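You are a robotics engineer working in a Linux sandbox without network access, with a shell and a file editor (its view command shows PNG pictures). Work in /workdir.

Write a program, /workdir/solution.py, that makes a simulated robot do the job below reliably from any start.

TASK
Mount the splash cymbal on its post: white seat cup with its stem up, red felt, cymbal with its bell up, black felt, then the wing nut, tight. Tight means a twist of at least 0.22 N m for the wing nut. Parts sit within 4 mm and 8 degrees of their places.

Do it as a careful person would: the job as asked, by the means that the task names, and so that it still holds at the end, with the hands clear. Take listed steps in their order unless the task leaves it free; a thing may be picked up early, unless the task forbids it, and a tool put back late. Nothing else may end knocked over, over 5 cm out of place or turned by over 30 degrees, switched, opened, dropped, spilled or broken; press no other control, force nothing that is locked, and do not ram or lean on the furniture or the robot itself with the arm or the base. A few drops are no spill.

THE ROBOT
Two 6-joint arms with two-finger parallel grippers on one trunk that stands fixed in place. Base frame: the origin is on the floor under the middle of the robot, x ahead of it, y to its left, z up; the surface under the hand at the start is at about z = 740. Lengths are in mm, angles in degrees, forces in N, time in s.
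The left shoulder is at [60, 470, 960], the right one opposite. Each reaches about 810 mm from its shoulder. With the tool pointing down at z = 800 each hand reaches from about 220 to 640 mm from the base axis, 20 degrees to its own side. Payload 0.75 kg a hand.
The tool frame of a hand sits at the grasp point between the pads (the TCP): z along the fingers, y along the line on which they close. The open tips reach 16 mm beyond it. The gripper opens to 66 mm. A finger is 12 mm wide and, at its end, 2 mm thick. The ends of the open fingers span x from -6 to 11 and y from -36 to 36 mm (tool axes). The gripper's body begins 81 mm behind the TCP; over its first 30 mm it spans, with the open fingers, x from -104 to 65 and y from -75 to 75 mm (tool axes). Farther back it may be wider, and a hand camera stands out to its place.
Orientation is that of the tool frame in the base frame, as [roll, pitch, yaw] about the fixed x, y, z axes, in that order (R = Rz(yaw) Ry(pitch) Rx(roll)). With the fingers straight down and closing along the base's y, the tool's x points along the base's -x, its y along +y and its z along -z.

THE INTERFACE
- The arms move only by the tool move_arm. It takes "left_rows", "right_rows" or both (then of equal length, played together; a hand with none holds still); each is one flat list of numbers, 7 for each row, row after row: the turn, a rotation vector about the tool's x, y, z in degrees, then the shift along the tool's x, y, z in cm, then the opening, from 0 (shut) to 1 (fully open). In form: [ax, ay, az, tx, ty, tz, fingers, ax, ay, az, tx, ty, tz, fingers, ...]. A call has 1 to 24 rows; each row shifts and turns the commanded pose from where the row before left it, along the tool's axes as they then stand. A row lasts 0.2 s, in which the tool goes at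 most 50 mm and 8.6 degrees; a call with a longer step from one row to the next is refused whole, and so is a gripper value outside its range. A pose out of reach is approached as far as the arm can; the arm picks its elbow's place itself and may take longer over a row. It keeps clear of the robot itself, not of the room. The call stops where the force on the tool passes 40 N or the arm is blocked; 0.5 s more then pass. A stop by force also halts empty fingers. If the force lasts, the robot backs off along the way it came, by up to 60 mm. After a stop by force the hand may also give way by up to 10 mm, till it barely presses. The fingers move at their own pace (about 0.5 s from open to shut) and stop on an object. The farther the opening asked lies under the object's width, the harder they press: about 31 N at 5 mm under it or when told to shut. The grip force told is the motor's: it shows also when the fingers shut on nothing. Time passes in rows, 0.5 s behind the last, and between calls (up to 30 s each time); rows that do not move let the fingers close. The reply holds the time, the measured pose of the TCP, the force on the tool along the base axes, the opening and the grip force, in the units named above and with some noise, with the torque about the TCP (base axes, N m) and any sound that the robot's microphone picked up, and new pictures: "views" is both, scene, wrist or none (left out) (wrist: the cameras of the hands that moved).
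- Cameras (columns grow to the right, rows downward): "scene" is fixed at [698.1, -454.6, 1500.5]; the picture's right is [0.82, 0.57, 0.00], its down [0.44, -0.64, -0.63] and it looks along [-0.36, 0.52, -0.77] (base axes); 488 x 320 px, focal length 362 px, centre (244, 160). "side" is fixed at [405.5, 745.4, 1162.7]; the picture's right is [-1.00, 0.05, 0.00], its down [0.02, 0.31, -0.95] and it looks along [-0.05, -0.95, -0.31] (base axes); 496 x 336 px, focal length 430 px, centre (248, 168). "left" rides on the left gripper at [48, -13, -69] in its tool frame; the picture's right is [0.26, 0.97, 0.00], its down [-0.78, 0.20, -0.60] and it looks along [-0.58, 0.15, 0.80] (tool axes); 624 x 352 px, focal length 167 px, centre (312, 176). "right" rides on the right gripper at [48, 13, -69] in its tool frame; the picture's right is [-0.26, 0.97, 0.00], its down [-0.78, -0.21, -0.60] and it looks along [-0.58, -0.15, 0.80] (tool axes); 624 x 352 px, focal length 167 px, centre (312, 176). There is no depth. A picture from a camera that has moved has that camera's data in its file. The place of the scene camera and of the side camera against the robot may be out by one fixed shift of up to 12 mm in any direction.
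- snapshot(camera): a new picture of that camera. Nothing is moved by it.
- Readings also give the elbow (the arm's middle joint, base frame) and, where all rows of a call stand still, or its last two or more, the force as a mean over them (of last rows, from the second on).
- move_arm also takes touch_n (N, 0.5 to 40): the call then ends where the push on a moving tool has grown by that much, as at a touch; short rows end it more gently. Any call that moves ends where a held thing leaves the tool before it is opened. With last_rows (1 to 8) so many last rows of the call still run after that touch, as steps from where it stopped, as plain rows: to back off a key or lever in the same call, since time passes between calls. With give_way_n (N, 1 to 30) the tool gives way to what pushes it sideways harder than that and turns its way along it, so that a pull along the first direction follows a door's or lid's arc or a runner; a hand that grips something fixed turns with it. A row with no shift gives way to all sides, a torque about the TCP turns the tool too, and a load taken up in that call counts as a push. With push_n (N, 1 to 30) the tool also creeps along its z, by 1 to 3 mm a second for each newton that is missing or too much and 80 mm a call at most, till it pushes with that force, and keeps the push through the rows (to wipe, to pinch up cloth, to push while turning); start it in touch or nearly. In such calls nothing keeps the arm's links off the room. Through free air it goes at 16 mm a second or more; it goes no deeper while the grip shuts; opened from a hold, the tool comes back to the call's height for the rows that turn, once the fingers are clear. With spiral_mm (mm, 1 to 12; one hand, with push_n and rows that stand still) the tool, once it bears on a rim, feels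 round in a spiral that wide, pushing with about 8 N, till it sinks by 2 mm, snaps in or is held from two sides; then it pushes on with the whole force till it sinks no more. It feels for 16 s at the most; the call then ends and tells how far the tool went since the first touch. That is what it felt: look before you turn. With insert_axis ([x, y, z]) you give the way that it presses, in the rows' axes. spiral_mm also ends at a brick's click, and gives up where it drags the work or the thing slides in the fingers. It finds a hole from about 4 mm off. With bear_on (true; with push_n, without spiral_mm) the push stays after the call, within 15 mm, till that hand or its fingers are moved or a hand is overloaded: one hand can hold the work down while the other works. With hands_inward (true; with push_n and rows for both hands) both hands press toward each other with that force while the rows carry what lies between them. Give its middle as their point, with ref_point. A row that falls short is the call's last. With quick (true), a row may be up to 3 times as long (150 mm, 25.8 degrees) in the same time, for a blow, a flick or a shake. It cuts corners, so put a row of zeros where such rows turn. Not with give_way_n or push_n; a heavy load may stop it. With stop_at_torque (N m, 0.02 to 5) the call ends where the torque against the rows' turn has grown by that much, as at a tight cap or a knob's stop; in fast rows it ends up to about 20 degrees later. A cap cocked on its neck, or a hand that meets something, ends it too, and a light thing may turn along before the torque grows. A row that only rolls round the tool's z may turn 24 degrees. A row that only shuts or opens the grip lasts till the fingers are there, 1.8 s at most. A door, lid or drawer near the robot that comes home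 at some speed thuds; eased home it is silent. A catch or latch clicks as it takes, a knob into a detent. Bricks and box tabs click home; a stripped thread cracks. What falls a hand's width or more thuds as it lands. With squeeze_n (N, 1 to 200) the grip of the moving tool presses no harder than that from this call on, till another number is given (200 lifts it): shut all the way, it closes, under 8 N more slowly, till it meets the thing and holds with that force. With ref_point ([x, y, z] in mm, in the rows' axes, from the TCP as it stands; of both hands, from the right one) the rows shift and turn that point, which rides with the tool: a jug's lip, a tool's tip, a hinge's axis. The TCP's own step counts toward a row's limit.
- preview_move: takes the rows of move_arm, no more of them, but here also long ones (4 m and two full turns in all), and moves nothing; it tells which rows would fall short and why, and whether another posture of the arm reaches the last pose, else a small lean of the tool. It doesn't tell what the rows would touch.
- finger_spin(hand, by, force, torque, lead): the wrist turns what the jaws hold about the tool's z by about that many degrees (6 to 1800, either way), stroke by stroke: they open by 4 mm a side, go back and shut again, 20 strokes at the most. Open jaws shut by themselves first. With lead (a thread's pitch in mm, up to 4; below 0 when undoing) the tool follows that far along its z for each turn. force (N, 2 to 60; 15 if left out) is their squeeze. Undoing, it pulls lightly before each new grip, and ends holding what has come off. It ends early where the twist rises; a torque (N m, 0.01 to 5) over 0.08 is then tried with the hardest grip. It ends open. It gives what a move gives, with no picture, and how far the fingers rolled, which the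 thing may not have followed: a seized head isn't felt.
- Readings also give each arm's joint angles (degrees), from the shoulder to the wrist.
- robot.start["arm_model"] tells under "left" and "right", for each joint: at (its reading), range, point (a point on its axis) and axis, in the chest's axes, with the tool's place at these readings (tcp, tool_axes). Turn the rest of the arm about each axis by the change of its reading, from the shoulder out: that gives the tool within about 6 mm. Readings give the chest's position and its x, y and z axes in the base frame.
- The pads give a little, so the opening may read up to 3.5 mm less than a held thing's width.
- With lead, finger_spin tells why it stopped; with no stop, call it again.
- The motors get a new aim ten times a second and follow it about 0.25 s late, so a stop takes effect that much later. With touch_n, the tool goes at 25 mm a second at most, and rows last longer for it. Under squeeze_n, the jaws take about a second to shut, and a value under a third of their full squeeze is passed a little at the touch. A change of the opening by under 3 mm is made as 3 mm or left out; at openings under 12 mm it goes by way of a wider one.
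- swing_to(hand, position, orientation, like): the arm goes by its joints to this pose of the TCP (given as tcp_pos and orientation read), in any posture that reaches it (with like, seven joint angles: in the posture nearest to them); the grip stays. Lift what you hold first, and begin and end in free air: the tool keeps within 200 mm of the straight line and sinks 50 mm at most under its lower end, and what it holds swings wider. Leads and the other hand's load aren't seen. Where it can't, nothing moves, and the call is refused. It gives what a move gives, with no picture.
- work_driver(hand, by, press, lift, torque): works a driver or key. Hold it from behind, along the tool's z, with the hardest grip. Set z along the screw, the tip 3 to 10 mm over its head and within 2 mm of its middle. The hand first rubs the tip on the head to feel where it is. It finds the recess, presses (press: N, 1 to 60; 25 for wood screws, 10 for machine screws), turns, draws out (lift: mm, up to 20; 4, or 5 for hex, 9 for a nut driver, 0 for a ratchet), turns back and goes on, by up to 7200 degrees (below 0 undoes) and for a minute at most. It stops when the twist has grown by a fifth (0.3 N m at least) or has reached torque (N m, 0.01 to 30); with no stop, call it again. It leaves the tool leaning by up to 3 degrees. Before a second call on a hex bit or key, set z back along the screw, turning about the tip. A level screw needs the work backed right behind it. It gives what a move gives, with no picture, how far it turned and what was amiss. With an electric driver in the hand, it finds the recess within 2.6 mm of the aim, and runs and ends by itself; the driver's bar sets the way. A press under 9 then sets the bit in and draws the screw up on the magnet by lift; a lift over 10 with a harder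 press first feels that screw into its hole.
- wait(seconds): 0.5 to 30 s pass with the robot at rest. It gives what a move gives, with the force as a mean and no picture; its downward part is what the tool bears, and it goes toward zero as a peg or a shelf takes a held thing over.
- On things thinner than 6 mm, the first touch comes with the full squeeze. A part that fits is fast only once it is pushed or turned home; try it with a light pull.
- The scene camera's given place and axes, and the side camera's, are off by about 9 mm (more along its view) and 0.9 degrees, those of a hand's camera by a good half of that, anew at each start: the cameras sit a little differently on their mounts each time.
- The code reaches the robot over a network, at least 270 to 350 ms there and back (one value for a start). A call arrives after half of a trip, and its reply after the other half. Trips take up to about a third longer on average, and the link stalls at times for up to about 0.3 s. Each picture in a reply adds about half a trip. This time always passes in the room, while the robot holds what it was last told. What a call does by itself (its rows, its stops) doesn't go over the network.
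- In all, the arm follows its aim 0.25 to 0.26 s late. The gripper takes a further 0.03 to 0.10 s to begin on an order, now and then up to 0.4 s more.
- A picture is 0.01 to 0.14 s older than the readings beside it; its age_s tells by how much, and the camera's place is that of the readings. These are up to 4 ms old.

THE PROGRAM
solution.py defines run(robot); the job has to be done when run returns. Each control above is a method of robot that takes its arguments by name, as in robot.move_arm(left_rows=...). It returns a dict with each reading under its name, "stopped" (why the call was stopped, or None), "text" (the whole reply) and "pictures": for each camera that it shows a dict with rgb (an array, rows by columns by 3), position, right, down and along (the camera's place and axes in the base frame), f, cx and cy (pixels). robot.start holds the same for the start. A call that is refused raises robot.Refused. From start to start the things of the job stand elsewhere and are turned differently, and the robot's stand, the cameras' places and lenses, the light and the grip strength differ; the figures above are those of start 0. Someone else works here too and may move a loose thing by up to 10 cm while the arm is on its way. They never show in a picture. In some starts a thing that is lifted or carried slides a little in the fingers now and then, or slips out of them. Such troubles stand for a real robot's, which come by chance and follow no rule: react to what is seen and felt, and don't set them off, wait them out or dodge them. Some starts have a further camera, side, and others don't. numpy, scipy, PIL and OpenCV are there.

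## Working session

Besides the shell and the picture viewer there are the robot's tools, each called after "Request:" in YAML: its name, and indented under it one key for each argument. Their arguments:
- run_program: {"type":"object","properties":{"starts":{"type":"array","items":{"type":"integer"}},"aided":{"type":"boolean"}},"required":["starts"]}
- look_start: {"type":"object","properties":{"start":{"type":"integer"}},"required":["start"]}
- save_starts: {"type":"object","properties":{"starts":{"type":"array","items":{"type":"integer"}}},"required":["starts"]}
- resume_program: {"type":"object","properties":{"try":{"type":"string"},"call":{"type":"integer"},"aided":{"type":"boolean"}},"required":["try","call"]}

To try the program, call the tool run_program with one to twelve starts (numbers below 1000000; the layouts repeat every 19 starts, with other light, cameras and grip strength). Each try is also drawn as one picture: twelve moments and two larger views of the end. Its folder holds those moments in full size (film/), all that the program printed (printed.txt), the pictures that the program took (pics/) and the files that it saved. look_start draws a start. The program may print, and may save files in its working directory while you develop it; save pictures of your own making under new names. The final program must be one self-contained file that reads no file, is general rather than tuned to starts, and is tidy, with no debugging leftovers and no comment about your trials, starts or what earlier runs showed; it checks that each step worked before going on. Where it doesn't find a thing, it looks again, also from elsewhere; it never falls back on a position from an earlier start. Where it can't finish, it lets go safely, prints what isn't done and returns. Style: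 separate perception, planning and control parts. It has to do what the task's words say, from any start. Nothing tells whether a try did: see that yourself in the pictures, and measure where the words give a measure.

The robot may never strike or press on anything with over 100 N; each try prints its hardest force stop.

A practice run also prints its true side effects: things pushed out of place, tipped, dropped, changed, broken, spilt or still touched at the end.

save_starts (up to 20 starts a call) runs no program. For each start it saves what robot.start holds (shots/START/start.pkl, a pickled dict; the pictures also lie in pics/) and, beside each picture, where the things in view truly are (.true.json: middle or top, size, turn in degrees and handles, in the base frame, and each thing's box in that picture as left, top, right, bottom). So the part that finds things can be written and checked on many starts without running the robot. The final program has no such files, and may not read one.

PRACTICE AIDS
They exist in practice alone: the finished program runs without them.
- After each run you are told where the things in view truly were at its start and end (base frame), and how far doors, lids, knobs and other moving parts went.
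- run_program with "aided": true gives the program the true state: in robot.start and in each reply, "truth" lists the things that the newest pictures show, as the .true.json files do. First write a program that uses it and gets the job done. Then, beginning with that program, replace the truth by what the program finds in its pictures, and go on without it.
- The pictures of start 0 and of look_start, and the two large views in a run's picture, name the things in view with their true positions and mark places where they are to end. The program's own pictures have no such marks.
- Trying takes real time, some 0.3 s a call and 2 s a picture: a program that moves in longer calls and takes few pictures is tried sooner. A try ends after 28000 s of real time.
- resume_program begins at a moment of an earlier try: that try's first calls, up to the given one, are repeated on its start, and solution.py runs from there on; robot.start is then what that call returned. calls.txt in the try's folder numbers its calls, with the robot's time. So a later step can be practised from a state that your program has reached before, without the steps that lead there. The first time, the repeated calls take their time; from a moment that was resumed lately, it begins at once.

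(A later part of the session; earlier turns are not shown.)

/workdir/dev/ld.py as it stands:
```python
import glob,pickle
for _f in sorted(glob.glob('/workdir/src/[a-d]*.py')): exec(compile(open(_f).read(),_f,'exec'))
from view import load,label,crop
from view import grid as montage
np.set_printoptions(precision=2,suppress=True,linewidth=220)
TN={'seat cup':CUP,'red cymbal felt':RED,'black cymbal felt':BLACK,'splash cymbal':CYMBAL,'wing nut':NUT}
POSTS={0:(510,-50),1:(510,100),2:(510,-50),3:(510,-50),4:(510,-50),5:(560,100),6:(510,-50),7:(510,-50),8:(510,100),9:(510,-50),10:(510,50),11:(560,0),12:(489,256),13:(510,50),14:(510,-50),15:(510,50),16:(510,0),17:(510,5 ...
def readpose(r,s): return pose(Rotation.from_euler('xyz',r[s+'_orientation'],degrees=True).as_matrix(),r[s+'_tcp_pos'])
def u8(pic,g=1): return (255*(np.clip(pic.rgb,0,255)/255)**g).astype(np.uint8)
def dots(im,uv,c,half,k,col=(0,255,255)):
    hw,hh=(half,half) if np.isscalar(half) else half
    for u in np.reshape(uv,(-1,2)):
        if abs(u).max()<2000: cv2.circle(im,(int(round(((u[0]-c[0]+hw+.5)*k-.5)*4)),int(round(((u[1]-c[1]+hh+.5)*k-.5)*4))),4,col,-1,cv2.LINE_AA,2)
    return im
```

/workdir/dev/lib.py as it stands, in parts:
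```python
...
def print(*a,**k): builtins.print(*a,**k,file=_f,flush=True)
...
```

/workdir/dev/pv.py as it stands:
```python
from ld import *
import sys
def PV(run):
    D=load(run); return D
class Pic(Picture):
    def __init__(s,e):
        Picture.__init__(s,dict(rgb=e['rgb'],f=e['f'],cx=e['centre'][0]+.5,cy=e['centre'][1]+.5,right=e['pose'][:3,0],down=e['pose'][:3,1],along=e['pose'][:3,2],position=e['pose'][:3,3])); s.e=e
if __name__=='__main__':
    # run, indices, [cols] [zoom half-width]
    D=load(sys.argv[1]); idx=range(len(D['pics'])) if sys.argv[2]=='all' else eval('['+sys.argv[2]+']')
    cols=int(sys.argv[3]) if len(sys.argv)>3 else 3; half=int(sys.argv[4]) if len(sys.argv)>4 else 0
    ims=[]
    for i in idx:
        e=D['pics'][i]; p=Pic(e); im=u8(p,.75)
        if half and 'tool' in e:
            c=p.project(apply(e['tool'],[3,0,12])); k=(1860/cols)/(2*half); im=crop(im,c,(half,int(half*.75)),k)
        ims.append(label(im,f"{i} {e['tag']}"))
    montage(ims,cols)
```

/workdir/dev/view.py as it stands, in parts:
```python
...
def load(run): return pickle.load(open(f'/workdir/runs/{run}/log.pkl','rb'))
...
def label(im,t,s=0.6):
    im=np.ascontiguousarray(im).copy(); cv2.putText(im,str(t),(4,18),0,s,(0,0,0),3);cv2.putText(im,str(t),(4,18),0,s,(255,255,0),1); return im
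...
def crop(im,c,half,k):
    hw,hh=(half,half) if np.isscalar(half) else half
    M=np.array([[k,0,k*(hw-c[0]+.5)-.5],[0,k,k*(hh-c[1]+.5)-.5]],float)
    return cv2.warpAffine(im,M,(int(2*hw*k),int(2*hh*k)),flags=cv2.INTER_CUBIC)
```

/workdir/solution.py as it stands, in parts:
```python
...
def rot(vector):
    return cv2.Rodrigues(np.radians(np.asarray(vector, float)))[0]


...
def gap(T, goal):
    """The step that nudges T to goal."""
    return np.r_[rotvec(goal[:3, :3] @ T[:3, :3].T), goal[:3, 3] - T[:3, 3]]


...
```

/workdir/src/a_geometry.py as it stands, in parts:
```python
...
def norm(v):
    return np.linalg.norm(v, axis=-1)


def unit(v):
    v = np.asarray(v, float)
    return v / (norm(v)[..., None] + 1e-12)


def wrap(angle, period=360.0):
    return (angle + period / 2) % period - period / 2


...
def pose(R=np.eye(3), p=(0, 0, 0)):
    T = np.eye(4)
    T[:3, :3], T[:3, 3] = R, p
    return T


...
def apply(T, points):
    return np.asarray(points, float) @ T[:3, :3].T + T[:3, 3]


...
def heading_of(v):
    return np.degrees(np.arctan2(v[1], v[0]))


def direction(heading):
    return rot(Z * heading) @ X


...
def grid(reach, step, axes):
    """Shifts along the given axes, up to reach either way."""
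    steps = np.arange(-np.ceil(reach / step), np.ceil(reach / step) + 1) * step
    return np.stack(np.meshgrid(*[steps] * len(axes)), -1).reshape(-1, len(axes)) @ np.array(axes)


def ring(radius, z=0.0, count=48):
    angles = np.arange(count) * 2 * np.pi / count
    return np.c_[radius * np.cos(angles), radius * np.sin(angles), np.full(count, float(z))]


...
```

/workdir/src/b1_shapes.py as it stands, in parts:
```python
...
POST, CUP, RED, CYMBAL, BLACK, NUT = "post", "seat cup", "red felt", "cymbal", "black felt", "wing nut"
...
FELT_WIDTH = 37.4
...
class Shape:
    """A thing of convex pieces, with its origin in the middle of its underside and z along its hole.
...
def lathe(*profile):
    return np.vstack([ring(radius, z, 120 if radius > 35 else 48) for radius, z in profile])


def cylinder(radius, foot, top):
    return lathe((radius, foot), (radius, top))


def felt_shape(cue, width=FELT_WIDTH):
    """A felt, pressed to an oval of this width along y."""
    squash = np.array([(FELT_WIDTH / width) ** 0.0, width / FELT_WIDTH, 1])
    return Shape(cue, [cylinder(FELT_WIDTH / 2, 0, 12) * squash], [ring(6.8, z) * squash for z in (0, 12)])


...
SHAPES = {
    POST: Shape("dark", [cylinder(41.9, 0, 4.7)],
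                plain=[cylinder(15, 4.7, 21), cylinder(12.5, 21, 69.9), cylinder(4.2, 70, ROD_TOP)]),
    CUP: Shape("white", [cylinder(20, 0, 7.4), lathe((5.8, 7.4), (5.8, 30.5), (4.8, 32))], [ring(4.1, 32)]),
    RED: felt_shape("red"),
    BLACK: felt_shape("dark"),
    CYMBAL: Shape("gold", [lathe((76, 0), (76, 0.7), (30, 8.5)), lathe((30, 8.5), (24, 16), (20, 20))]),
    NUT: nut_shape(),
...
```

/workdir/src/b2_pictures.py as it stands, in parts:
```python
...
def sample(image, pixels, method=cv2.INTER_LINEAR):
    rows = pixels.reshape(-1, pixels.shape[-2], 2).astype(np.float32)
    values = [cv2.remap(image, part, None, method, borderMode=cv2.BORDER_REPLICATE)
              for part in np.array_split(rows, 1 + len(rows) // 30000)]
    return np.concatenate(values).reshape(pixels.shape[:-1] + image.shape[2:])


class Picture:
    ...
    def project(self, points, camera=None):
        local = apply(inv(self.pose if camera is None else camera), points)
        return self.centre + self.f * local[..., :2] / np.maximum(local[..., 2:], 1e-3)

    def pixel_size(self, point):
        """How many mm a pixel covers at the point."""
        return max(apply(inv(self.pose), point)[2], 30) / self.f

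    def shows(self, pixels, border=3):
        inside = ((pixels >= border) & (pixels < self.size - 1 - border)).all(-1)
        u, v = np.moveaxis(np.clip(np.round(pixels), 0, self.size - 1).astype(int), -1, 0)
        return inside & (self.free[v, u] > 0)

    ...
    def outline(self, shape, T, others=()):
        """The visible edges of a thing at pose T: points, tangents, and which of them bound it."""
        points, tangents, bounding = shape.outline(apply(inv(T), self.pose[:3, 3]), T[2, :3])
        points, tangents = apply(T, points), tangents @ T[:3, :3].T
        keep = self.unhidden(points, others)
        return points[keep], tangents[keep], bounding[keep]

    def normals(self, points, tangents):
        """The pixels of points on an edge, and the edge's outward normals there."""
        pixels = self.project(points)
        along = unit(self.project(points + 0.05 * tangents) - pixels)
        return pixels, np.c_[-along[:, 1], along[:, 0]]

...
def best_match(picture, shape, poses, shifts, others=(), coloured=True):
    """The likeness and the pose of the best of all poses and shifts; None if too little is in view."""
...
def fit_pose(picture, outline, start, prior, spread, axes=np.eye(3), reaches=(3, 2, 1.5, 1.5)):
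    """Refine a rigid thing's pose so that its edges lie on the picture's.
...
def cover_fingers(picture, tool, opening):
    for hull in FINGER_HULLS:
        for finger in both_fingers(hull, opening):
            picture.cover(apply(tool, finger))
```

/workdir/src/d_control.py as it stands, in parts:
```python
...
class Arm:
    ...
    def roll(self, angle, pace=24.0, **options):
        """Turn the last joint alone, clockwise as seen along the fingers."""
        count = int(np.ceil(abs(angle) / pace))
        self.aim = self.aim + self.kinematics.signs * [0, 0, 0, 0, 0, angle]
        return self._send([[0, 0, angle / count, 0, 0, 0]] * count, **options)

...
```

```bash
cd /workdir/dev; python - <<'EOF'
from pv import *
for r in ('020_start29','016_start29','013_start10'):
    D=load(r); print(r,[(i,e['tag']) for i,e in enumerate(D['pics']) if e['tag'][:1]=='c' and e['tag']!='clear'])
D=load('020_start29'); idx=[i for i,e in enumerate(D['pics']) if e['tag'] in('cg','cl','co','cd','cr')]
idx=[idx[0]-2]+idx[:1]+idx[3:6]+idx[-7:-3]
montage([label(u8(Pic(D['pics'][i]),.8),f"{i} {D['pics'][i]['tag']}") for i in idx],3)
EOF
```

```text
020_start29 [(30, 'cg'), (31, 'cl'), (32, 'cl'), (33, 'cl'), (34, 'co'), (35, 'cr'), (36, 'cd'), (37, 'cr'), (38, 'cd'), (39, 'cr'), (40, 'cd'), (41, 'cr'), (42, 'cd'), (43, 'cr'), (44, 'cr'), (45, 'cr'), (46, 'cl')]
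016_start29 [(30, 'cg'), (31, 'cl'), (32, 'cl'), (33, 'cl'), (34, 'co'), (35, 'cr'), (36, 'cd'), (37, 'cr'), (38, 'cd'), (39, 'cr'), (40, 'cd'), (41, 'cr'), (42, 'cd'), (43, 'cr'), (44, 'cr'), (45, 'cr'), (46, 'cl')]
013_start10 [(20, 'cg'), (21, 'cl'), (22, 'cl'), (23, 'cl'), (24, 'co'), (25, 'cr'), (26, 'cd'), (27, 'cr'), (28, 'cd'), (29, 'cr'), (30, 'cd'), (31, 'cr'), (32, 'cd'), (33, 'cr'), (34, 'cr'), (35, 'cr'), (36, 'cl')]
```

View /workdir/v/a.png

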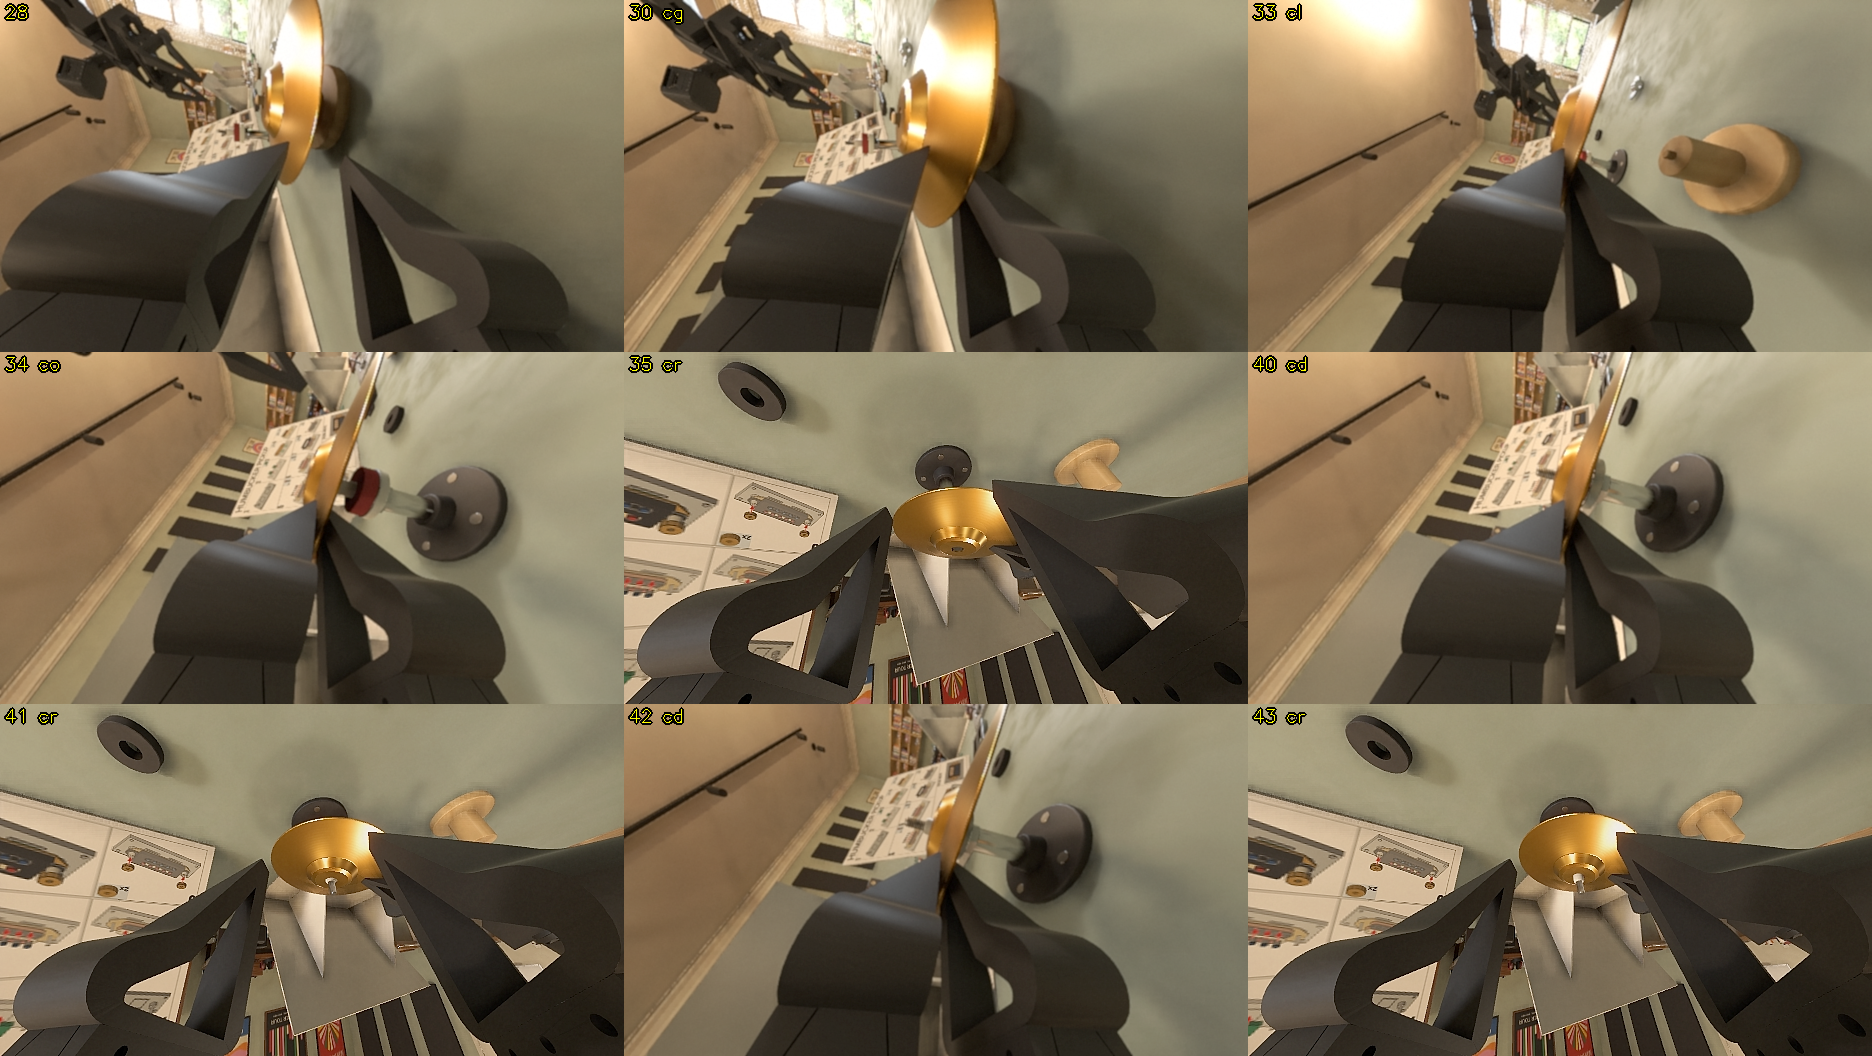

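```bash
cd /workdir/dev; cat > t5.py <<'EOF'
from pv import *
D=load('020_start29'); ims=[]
S=Shape("gold",[lathe((76,0),(76,.7),(28,9)),lathe((28,9),(20,17.5),(7,20))],[ring(28,9),ring(20,17.5),ring(6.5,20)])
for i,half in ((26,90),(27,90),(28,75),(30,75),(35,70),(37,70)):
    e=D['pics'][i]; p=Pic(e); cover_fingers(p,e['tool'],e['opening']); t=e['truth'][CYMBAL]
    if i<31: T=e['places'].get(CYMBAL,D['pics'][28]['places'][CYMBAL])
    else:
        f=direction(-70); R=rot(np.cross(Z,f)*t['tilt']); T=pose(R,np.array(t['centre'])-10*R[:,2])
    T2,sh=fit_pose(p,lambda P:p.outline(S,P),T,T,[2,2,.01,2,2,2]); print(i,T[:3,3],gap(T,T2),sh,t['centre'],t['tilt'])
    c=p.project(apply(T2,[0,0,8])); k=310/half; im=crop(u8(p,.8),c,(half,int(half*.8)),k); dots(im,p.project(p.outline(S,T2)[0]),c,(half,int(half*.8)),k); ims.append(im)
montage(ims,3)
EOF
python t5.py
```

```text
26 [386.   238.67 784.  ] [ 0.21  0.67  0.    0.34 -0.13  0.37] 0.6442687747035574 [386.0, 237.0, 794.0] 0
27 [385.49 238.94 784.  ] [ 0.62 -0.38  0.    0.18  0.92  1.17] 0.5 [386.0, 237.0, 794.0] 0
28 [385.53 238.95 784.  ] [ 0.36  0.18 -0.   -0.05 -0.27  0.07] 0.38461538461538464 [386.0, 237.0, 794.0] 0
30 [385.53 238.95 784.  ] [-0.37 -0.86 -0.    0.7   0.18  1.2 ] 0.1875 [386.0, 236.0, 795.0] 4
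35 [507.35  50.79 847.18] [ 0.2   0.21 -0.    0.56  0.29  1.02] 0.4863636363636364 [508.0, 49.0, 857.0] 11
37 [508.35  53.79 840.18] [ 0.54 -0.78 -0.    3.39  1.6  -1.23] 0.47577092511013214 [509.0, 52.0, 850.0] 11
```

View /workdir/v/a.png

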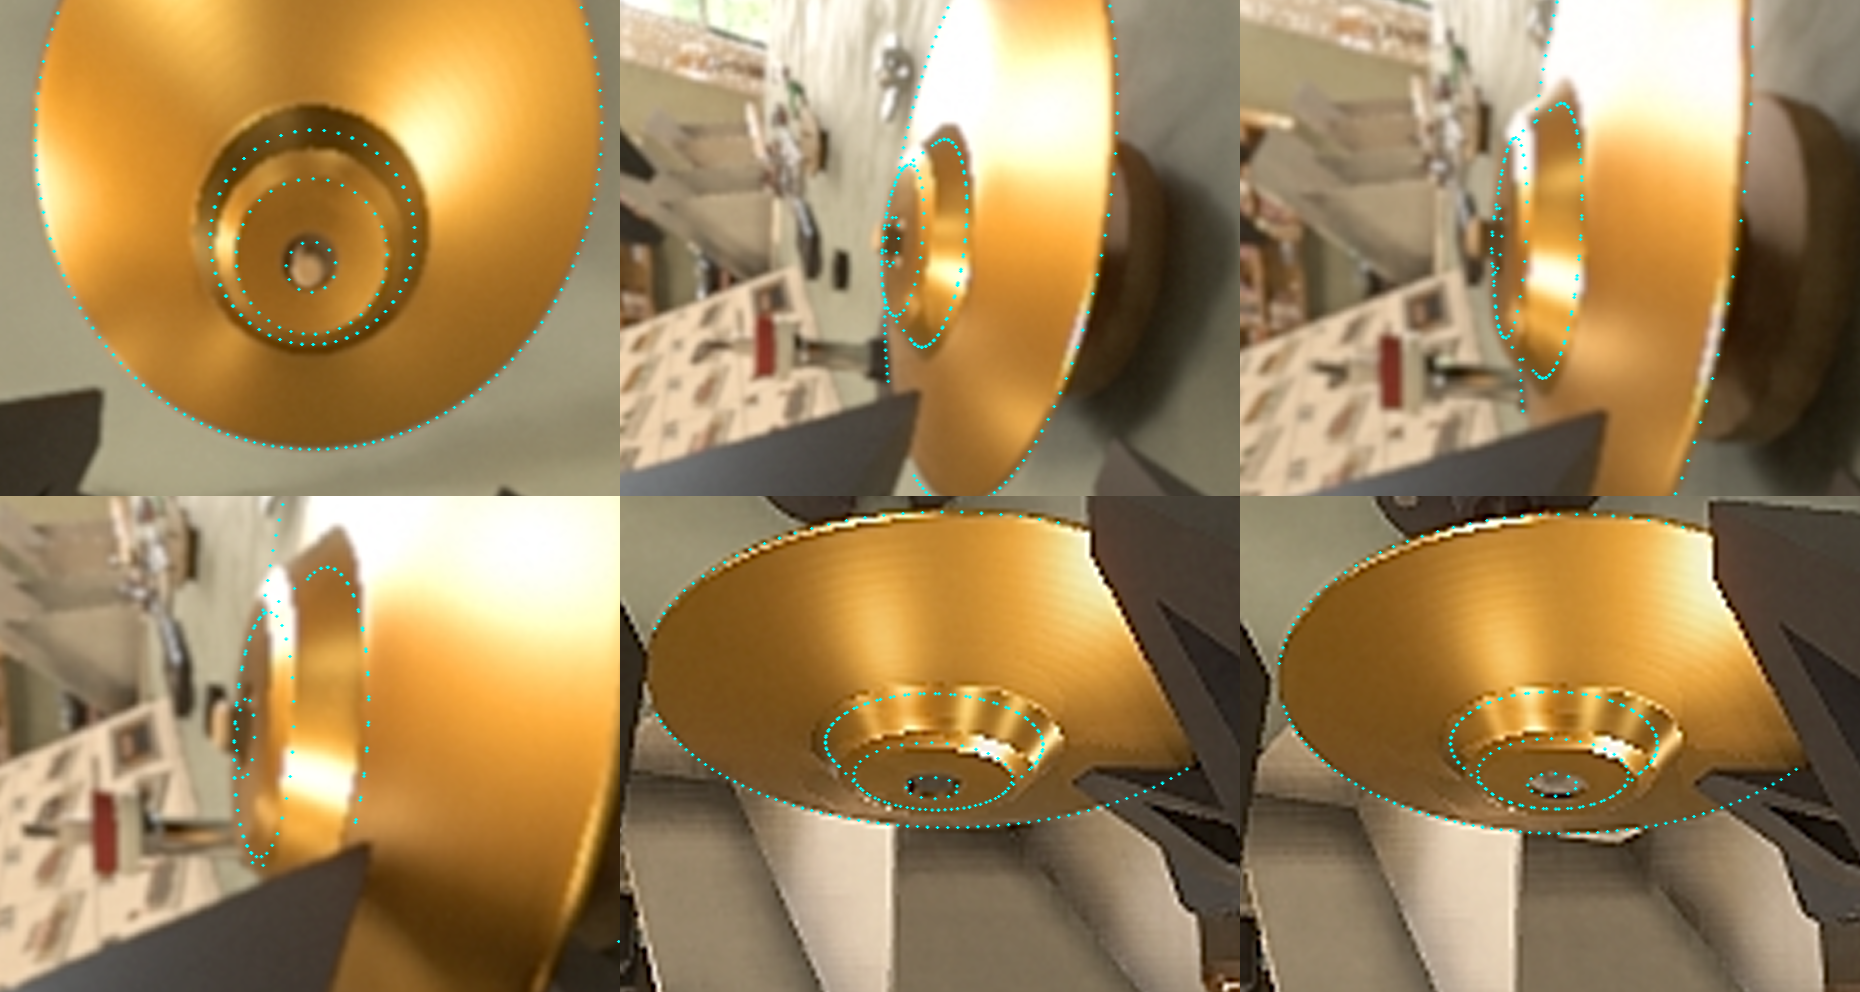

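```bash
cd /workdir/dev; cat > t5.py <<'EOF'
from pv import *
from scipy.optimize import least_squares
views=[]
for r,idx in [('020_start29',[26,27,28]),('016_start29',[26,27,28]),('013_start10',[16,17,18])]+[(f'023_start{s}',range(4,14)) for s in (38,40,42,45)]+[(f'024_start{s}',range(4,14)) for s in (49,51,54)]:
    D=load(r)
    for i in idx:
        e=D['pics'][i]
        if 'tool' not in e or CYMBAL not in e['places']: continue
        p=Pic(e); cover_fingers(p,e['tool'],e['opening']); T=e['places'][CYMBAL]
        if p.shows(p.project(apply(T,ring(35,10)))).all(): views.append((p,T))
print(len(views))
S=SHAPES[CYMBAL]
def score(r,z):
    tot=0
    for p,T in views:
        P=apply(T,ring(r,z,60)); t=np.roll(P,-1,0)-np.roll(P,1,0); eye=p.pose[:3,3]
        keep=(unit(P-T[:3,3])[:,:2]@unit(eye-T[:3,3])[:2]>-0.3)|(unit(eye-T[:3,3])[2]>.7)
        px,n=p.normals(P[keep],unit(t[keep])); w=0.5/p.pixel_size(T[:3,3])
        d=norm(sample(p.rgb,(px+.5*n)[None],cv2.INTER_CUBIC)-sample(p.rgb,(px-.5*n)[None],cv2.INTER_CUBIC))
        tot+=np.sqrt(d).mean()*w
    return tot
for rs,zs in ((np.arange(29,35,.5),np.arange(5,11,.5)),(np.arange(18,27,.5),np.arange(13,21,.5)),(np.arange(5,9,.25),np.arange(17,22,.5)),(np.arange(74,78,.25),np.arange(-2,3,.5))):
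    M=np.array([[score(r,z) for z in zs] for r in rs])
    from scipy.ndimage import maximum_filter
    for i,j in zip(*np.nonzero(M==maximum_filter(M,3))): print(rs[i],zs[j],round(M[i,j]/np.median(M),2),end=' | ')
    print()
EOF
python t5.py
```

```text
33
32.0 9.5 1.6 | 
20.0 19.5 1.45 | 25.0 17.5 1.23 | 25.5 20.5 1.0 | 
5.0 19.5 1.06 | 6.75 19.0 1.09 | 6.75 21.5 1.1 | 
76.0 1.0 1.27 | 
```

```bash
cd /workdir; python - <<'EOF'
s=open('src/b1_shapes.py').read()
s=s.replace('''    CYMBAL: Shape("gold", [lathe((76, 0), (76, 0.7), (30, 8.5)), lathe((30, 8.5), (24, 16), (20, 20))]),''',
'''    CYMBAL: Shape("gold", [lathe((76, 0), (76, 1), (32, 9.5)), lathe((32, 9.5), (25, 17.5), (20, 19.5))],
                  [ring(6.7, 19.5)]),''')
open('src/b1_shapes.py','w').write(s)
EOF
cd dev; cat > t6.py <<'EOF'
from pv import *
ims=[]
def oval(cue,w,ex,hx,hy):
    sq=np.array([(FELT_WIDTH/w)**ex,w/FELT_WIDTH,1]); hs=np.array([(FELT_WIDTH/w)**hx,(w/FELT_WIDTH)**hy,1])
    return Shape(cue,[cylinder(FELT_WIDTH/2,0,12)*sq],[ring(6.8,z)*hs for z in (0,12)])
for r in ('020_start29','016_start29','013_start10','015_start10'):
    D=load(r)
    for i,e in enumerate(D['pics']):
        if 'fit' in e and e['fit'][0]!=CUP and e['opening']>15 and len(ims)<12:
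            n=e['fit'][0]; p=Pic(e); cover_fingers(p,e['tool'],e['opening']); T=e['tool']@e['held'][1]
            y=e['tool'][:3,1]; z=T[:3,2]; x=unit(np.cross(y,z)); T=pose(np.c_[x,np.cross(z,x),z],T[:3,3]); out=[]
            for ex,hx,hy in ((0,0,1),(.5,.5,1),(.5,1.5,2),(.8,2,2.5)):
                S=oval(SHAPES[n].cue,e['opening']+1,ex,hx,hy)
                T2,sh=fit_pose(p,lambda P:p.outline(S,P),T,T,[1,8,.1,3,.7,3],axes=T[:3,:3],reaches=(6,4,3,2,1.5)); out.append('%.2f %s'%(sh,(apply(T2,[0,0,6])-e['truth'][n]['centre']).round(1)))
                if hx==1.5: K=S,T2
            print(r[:3],i,n[:3],e['tag'],e['opening'],*out)
            S,T2=K; c=p.project(apply(T2,[0,0,6])); half=52; k=230/half; im=crop(u8(p,.6),c,(half,half),k); dots(im,p.project(p.outline(S,T2)[0]),c,half,k); ims.append(im)
montage(ims,4)
EOF
python t6.py
```

```text
020 22 red lift 31.6 0.89 [-1.4 -0.4  1.1] 0.78 [-0.8  0.1  0.9] 0.83 [-0.6  0.3  0.7] 0.75 [-0.7  0.4  1. ]
020 23 red over 31.6 0.89 [-0.5  0.7  0.5] 0.79 [0.1 1.4 0.2] 0.80 [ 0.3  1.6 -0. ] 0.67 [0.3 1.8 0.1]
020 49 bla lift 33.2 0.87 [-0.1 -0.   1.2] 0.77 [0.3 0.3 1. ] 0.74 [0.5 0.3 0.9] 0.77 [0.7 0.6 0.8]
020 50 bla over 33.6 0.91 [ 0.5  0.6 -0.2] 0.85 [ 0.8  1.  -0.5] 0.82 [ 0.9  1.1 -0.5] 0.74 [ 1.2  1.4 -0.8]
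016 22 red lift 33.2 0.84 [-1.5 -1.4  1. ] 0.83 [-1.1 -1.   0.8] 0.71 [-0.9 -0.9  0.7] 0.73 [-0.8 -0.8  0.6]
016 23 red over 33.2 0.85 [-0.9  0.1  1.4] 0.83 [-0.4  0.7  1.1] 0.78 [-0.3  0.7  1. ] 0.79 [-0.2  0.9  0.9]
016 49 bla lift 34.0 0.97 [1.1 0.3 0.3] 0.94 [1.4 0.5 0.1] 0.86 [1.5 0.6 0.1] 0.83 [ 1.8  0.7 -0.1]
016 50 bla over 34.0 0.94 [ 0.4  1.2 -0.3] 0.94 [ 0.8  1.5 -0.5] 0.85 [ 0.8  1.5 -0.5] 0.83 [ 1.   1.8 -0.6]
013 12 red lift 18.3 0.13 [-0.5 -2.9 41.2] 0.12 [-0.2 -2.7 40.3] 0.13 [-2.  -4.7 41.8] 0.08 [-0.9 -3.5 43.5]
```

View /workdir/v/a.png

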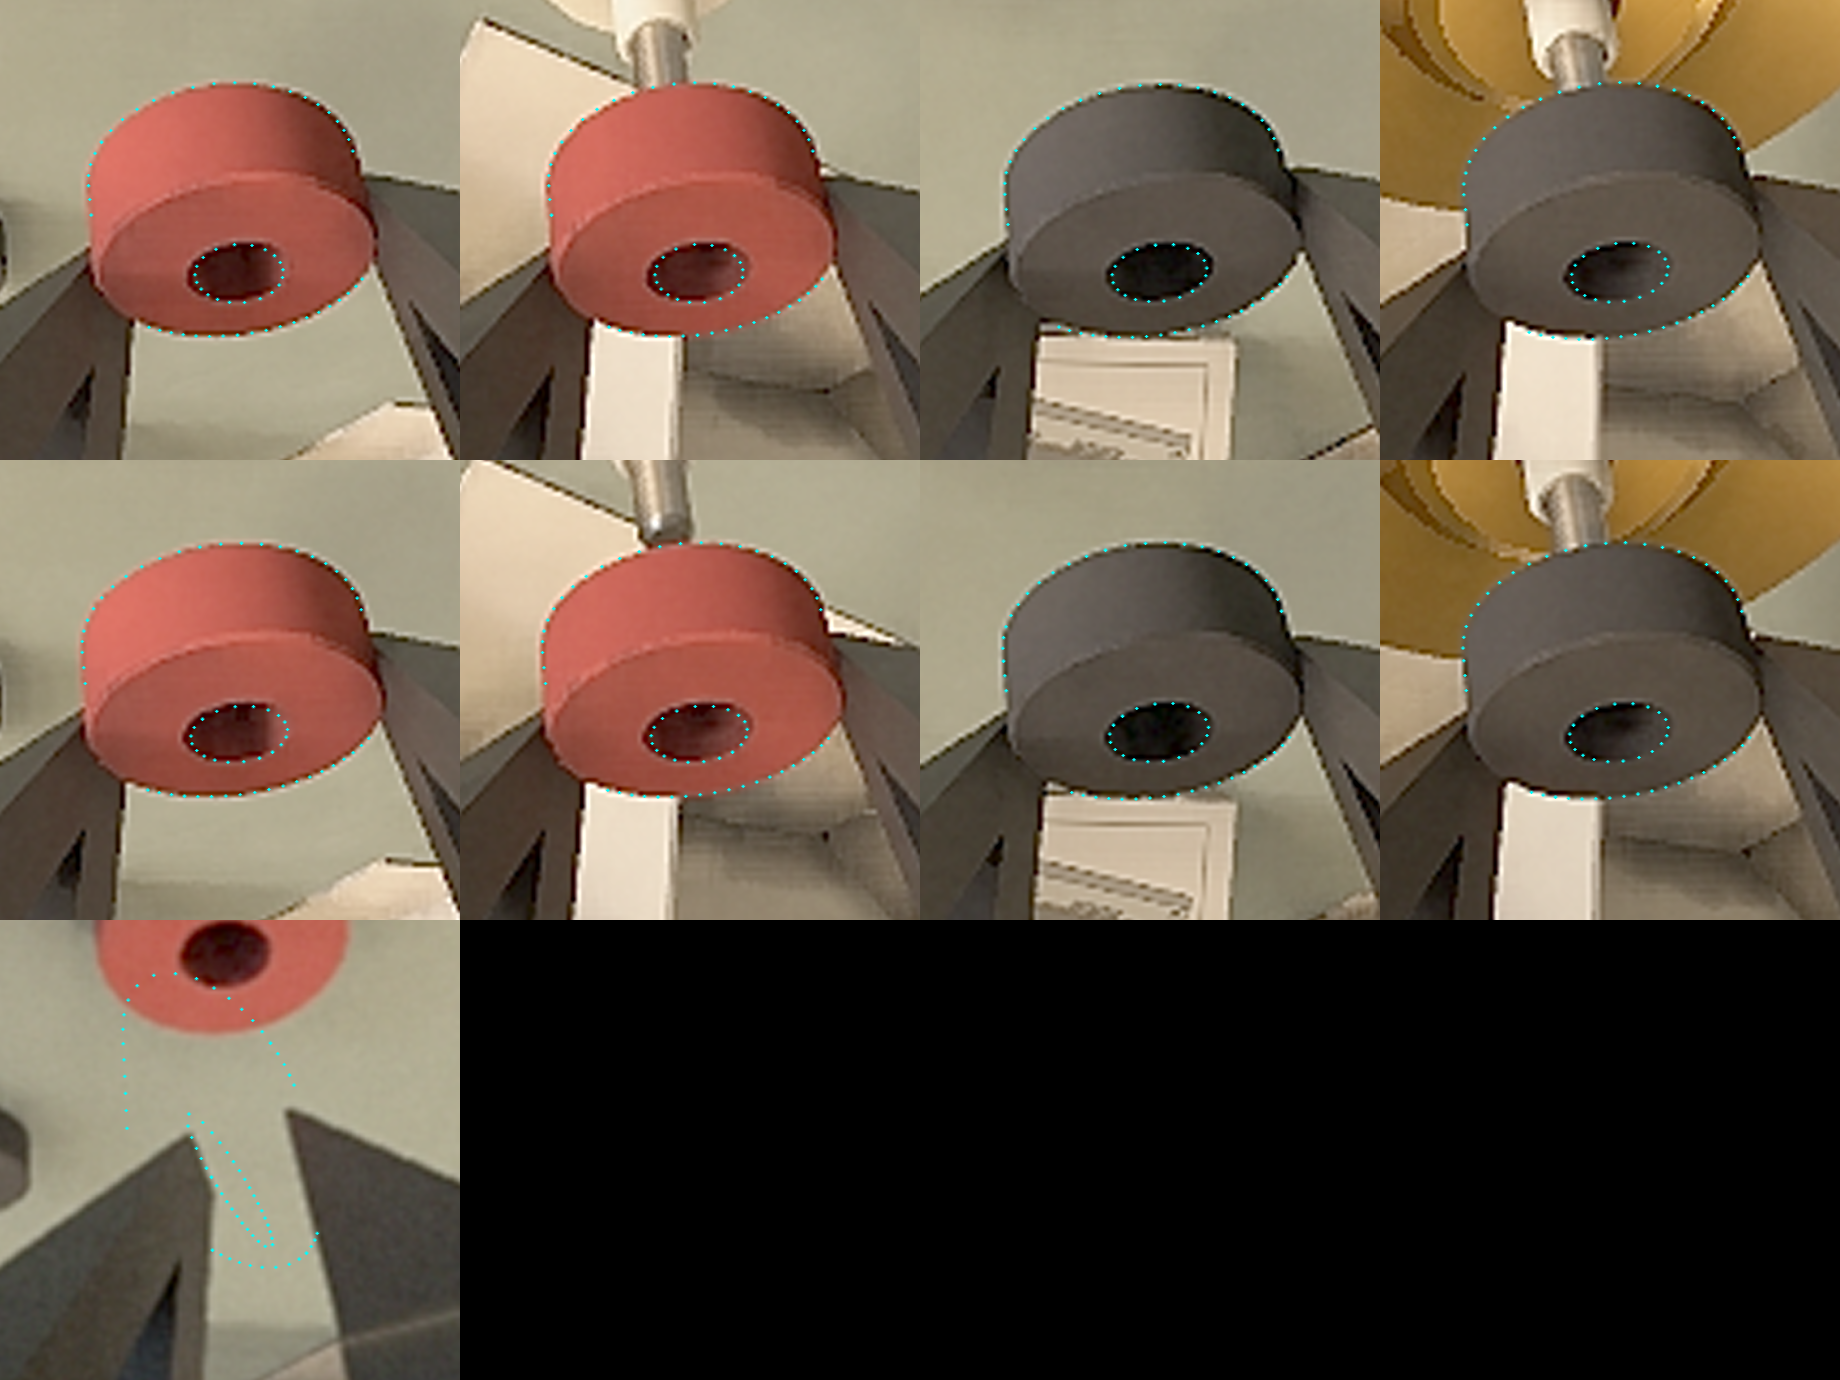

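```bash
cd /workdir; python - <<'EOF'
s=open('src/b1_shapes.py').read()
s=s.replace("squash = np.array([(FELT_WIDTH / width) ** 0.0, width / FELT_WIDTH, 1])","squash = np.array([1, width / FELT_WIDTH, 1])")
open('src/b1_shapes.py','w').write(s)
EOF
cd dev; cat > t7.py <<'EOF'
from pv import *
ims=[]; S=SHAPES[NUT]
for r in ('020_start29','016_start29','013_start10','019_start29','015_start10'):
    D=load(r); seen={}
    for i,e in enumerate(D['pics']):
        if 'tool' not in e or NUT not in e['truth']: continue
        t=e['truth'][NUT]
        if t['tilt']>20 or e['tag'] not in ('clear','nut2','grip','lift','over','touch','open','o','spiral') or seen.get(e['tag'],0)>0: continue
        seen[e['tag']]=1
        p=Pic(e); cover_fingers(p,e['tool'],e['opening'])
        T=pose(rot(Z*t['yaw']),np.array(t['centre'])-12.5*Z)
        m=best_match(p,S,[pose(rot(Z*a),T[:3,3]) for a in range(0,180,6)],grid(3,1,(X,Y,Z)),coloured=False)
        if not m: print(r,i,e['tag'],'none'); continue
        T2,sh=fit_pose(p,lambda P:p.outline(S,P),m[1],m[1],[.5,.5,8,2,2,2]); g=gap(T,T2); 
        print(r[:3],i,e['tag'],'op',e['opening'],'lik %.2f share %.2f dyaw %.0f'%(m[0],sh,wrap(heading_of(T2[:3,0])-t['yaw'],180)),g[3:].round(1),t['tilt'])
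        c=p.project(apply(T2,[0,0,12])); half=50; k=150/half; im=crop(u8(p,.7),c,(half,half),k); dots(im,p.project(p.outline(S,T2)[0]),c,half,k); ims.append(label(im,f"{r[:3]} {e['tag']}"))
montage(ims[:24],6)
EOF
python t7.py
```

```text
020 59 open op 63.6 lik 0.59 share 0.75 dyaw 8 [0.1 0.6 0.1] 0
020 60 clear op 63.6 lik 0.48 share 0.57 dyaw 1 [-0.   1.2 -0.5] 0
020 61 nut2 op 44.8 lik 0.58 share 0.83 dyaw 1 [ 1.2 -0.5 -0.9] 0
020_start29 62 grip none
020_start29 63 lift none
020 64 over op 20.0 lik 0.30 share 0.47 dyaw -6 [-3.4 -4.4  2.3] 1
020 65 touch op 20.0 lik 0.32 share 0.53 dyaw -6 [ 1.   4.7 -2.6] 0
020 66 spiral op 20.0 lik 0.42 share 0.56 dyaw -8 [ 0.1  4.1 -2.3] 1
016 59 open op 63.6 lik 0.58 share 0.78 dyaw -7 [-0.1  1.7 -0.3] 0
016 60 clear op 63.6 lik 0.52 share 0.64 dyaw 1 [-0.1  1.8 -1.1] 0
016 61 nut2 op 44.8 lik 0.61 share 0.77 dyaw 1 [ 0.3 -0.5 -0.5] 0
016_start29 62 grip none
016_start29 63 lift none
016 64 over op 20.0 lik 0.32 share 0.48 dyaw -6 [-1.  -3.3  1.4] 1
016 65 touch op 20.0 lik 0.34 share 0.53 dyaw -7 [-2.9 -5.1  3.6] 0
016 66 spiral op 20.0 lik 0.36 share 0.67 dyaw -7 [ 1.4  3.5 -2.2] 1
013 46 lift op 0.0 lik 0.45 share 0.57 dyaw -84 [-1.   0.7 -2.8] 0
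013_start10 49 open none
013 50 clear op 63.8 lik 0.43 share 0.74 dyaw -2 [-2.3  4.5 -2. ] 0
013 51 nut2 op 44.9 lik 0.50 share 0.76 dyaw -0 [ 1.2  0.8 -1.9] 0
013 52 grip op 20.0 lik 0.33 share 0.61 dyaw -12 [ 1.9  3.4 -2.3] 0
013 54 over op 20.0 lik 0.30 share 0.36 dyaw -13 [-0.8  2.7  2.5] 1
013 55 touch op 20.0 lik 0.29 share 0.41 dyaw -14 [-5.   0.6  3.6] 0
013 56 spiral op 20.0 lik 0.26 share 0.35 dyaw -12 [-1.9  2.9 -3.8] 1
019 55 open op 63.6 lik 0.51 share 0.67 dyaw -10 [-0.6  2.6 -0.5] 0
019 56 clear op 63.6 lik 0.45 share 0.70 dyaw 2 [-0.4  0.7 -0.3] 0
019 57 nut2 op 44.8 lik 0.63 share 0.79 dyaw 1 [ 0.7 -0.9 -0.7] 0
019 58 grip op 20.0 lik 0.36 share 0.55 dyaw -4 [ 2.  -0.1 -0.8] 0
019_start29 59 lift none
019 60 over op 20.0 lik 0.30 share 0.49 dyaw -7 [ 2.1 -0.8 -2.1] 0
019 61 touch op 20.0 lik 0.36 share 0.37 dyaw -8 [-1.6 -3.3  2.4] 1
019 62 spiral op 20.0 lik 0.33 share 0.54 dyaw -7 [ 2.   3.9 -2.5] 0
```

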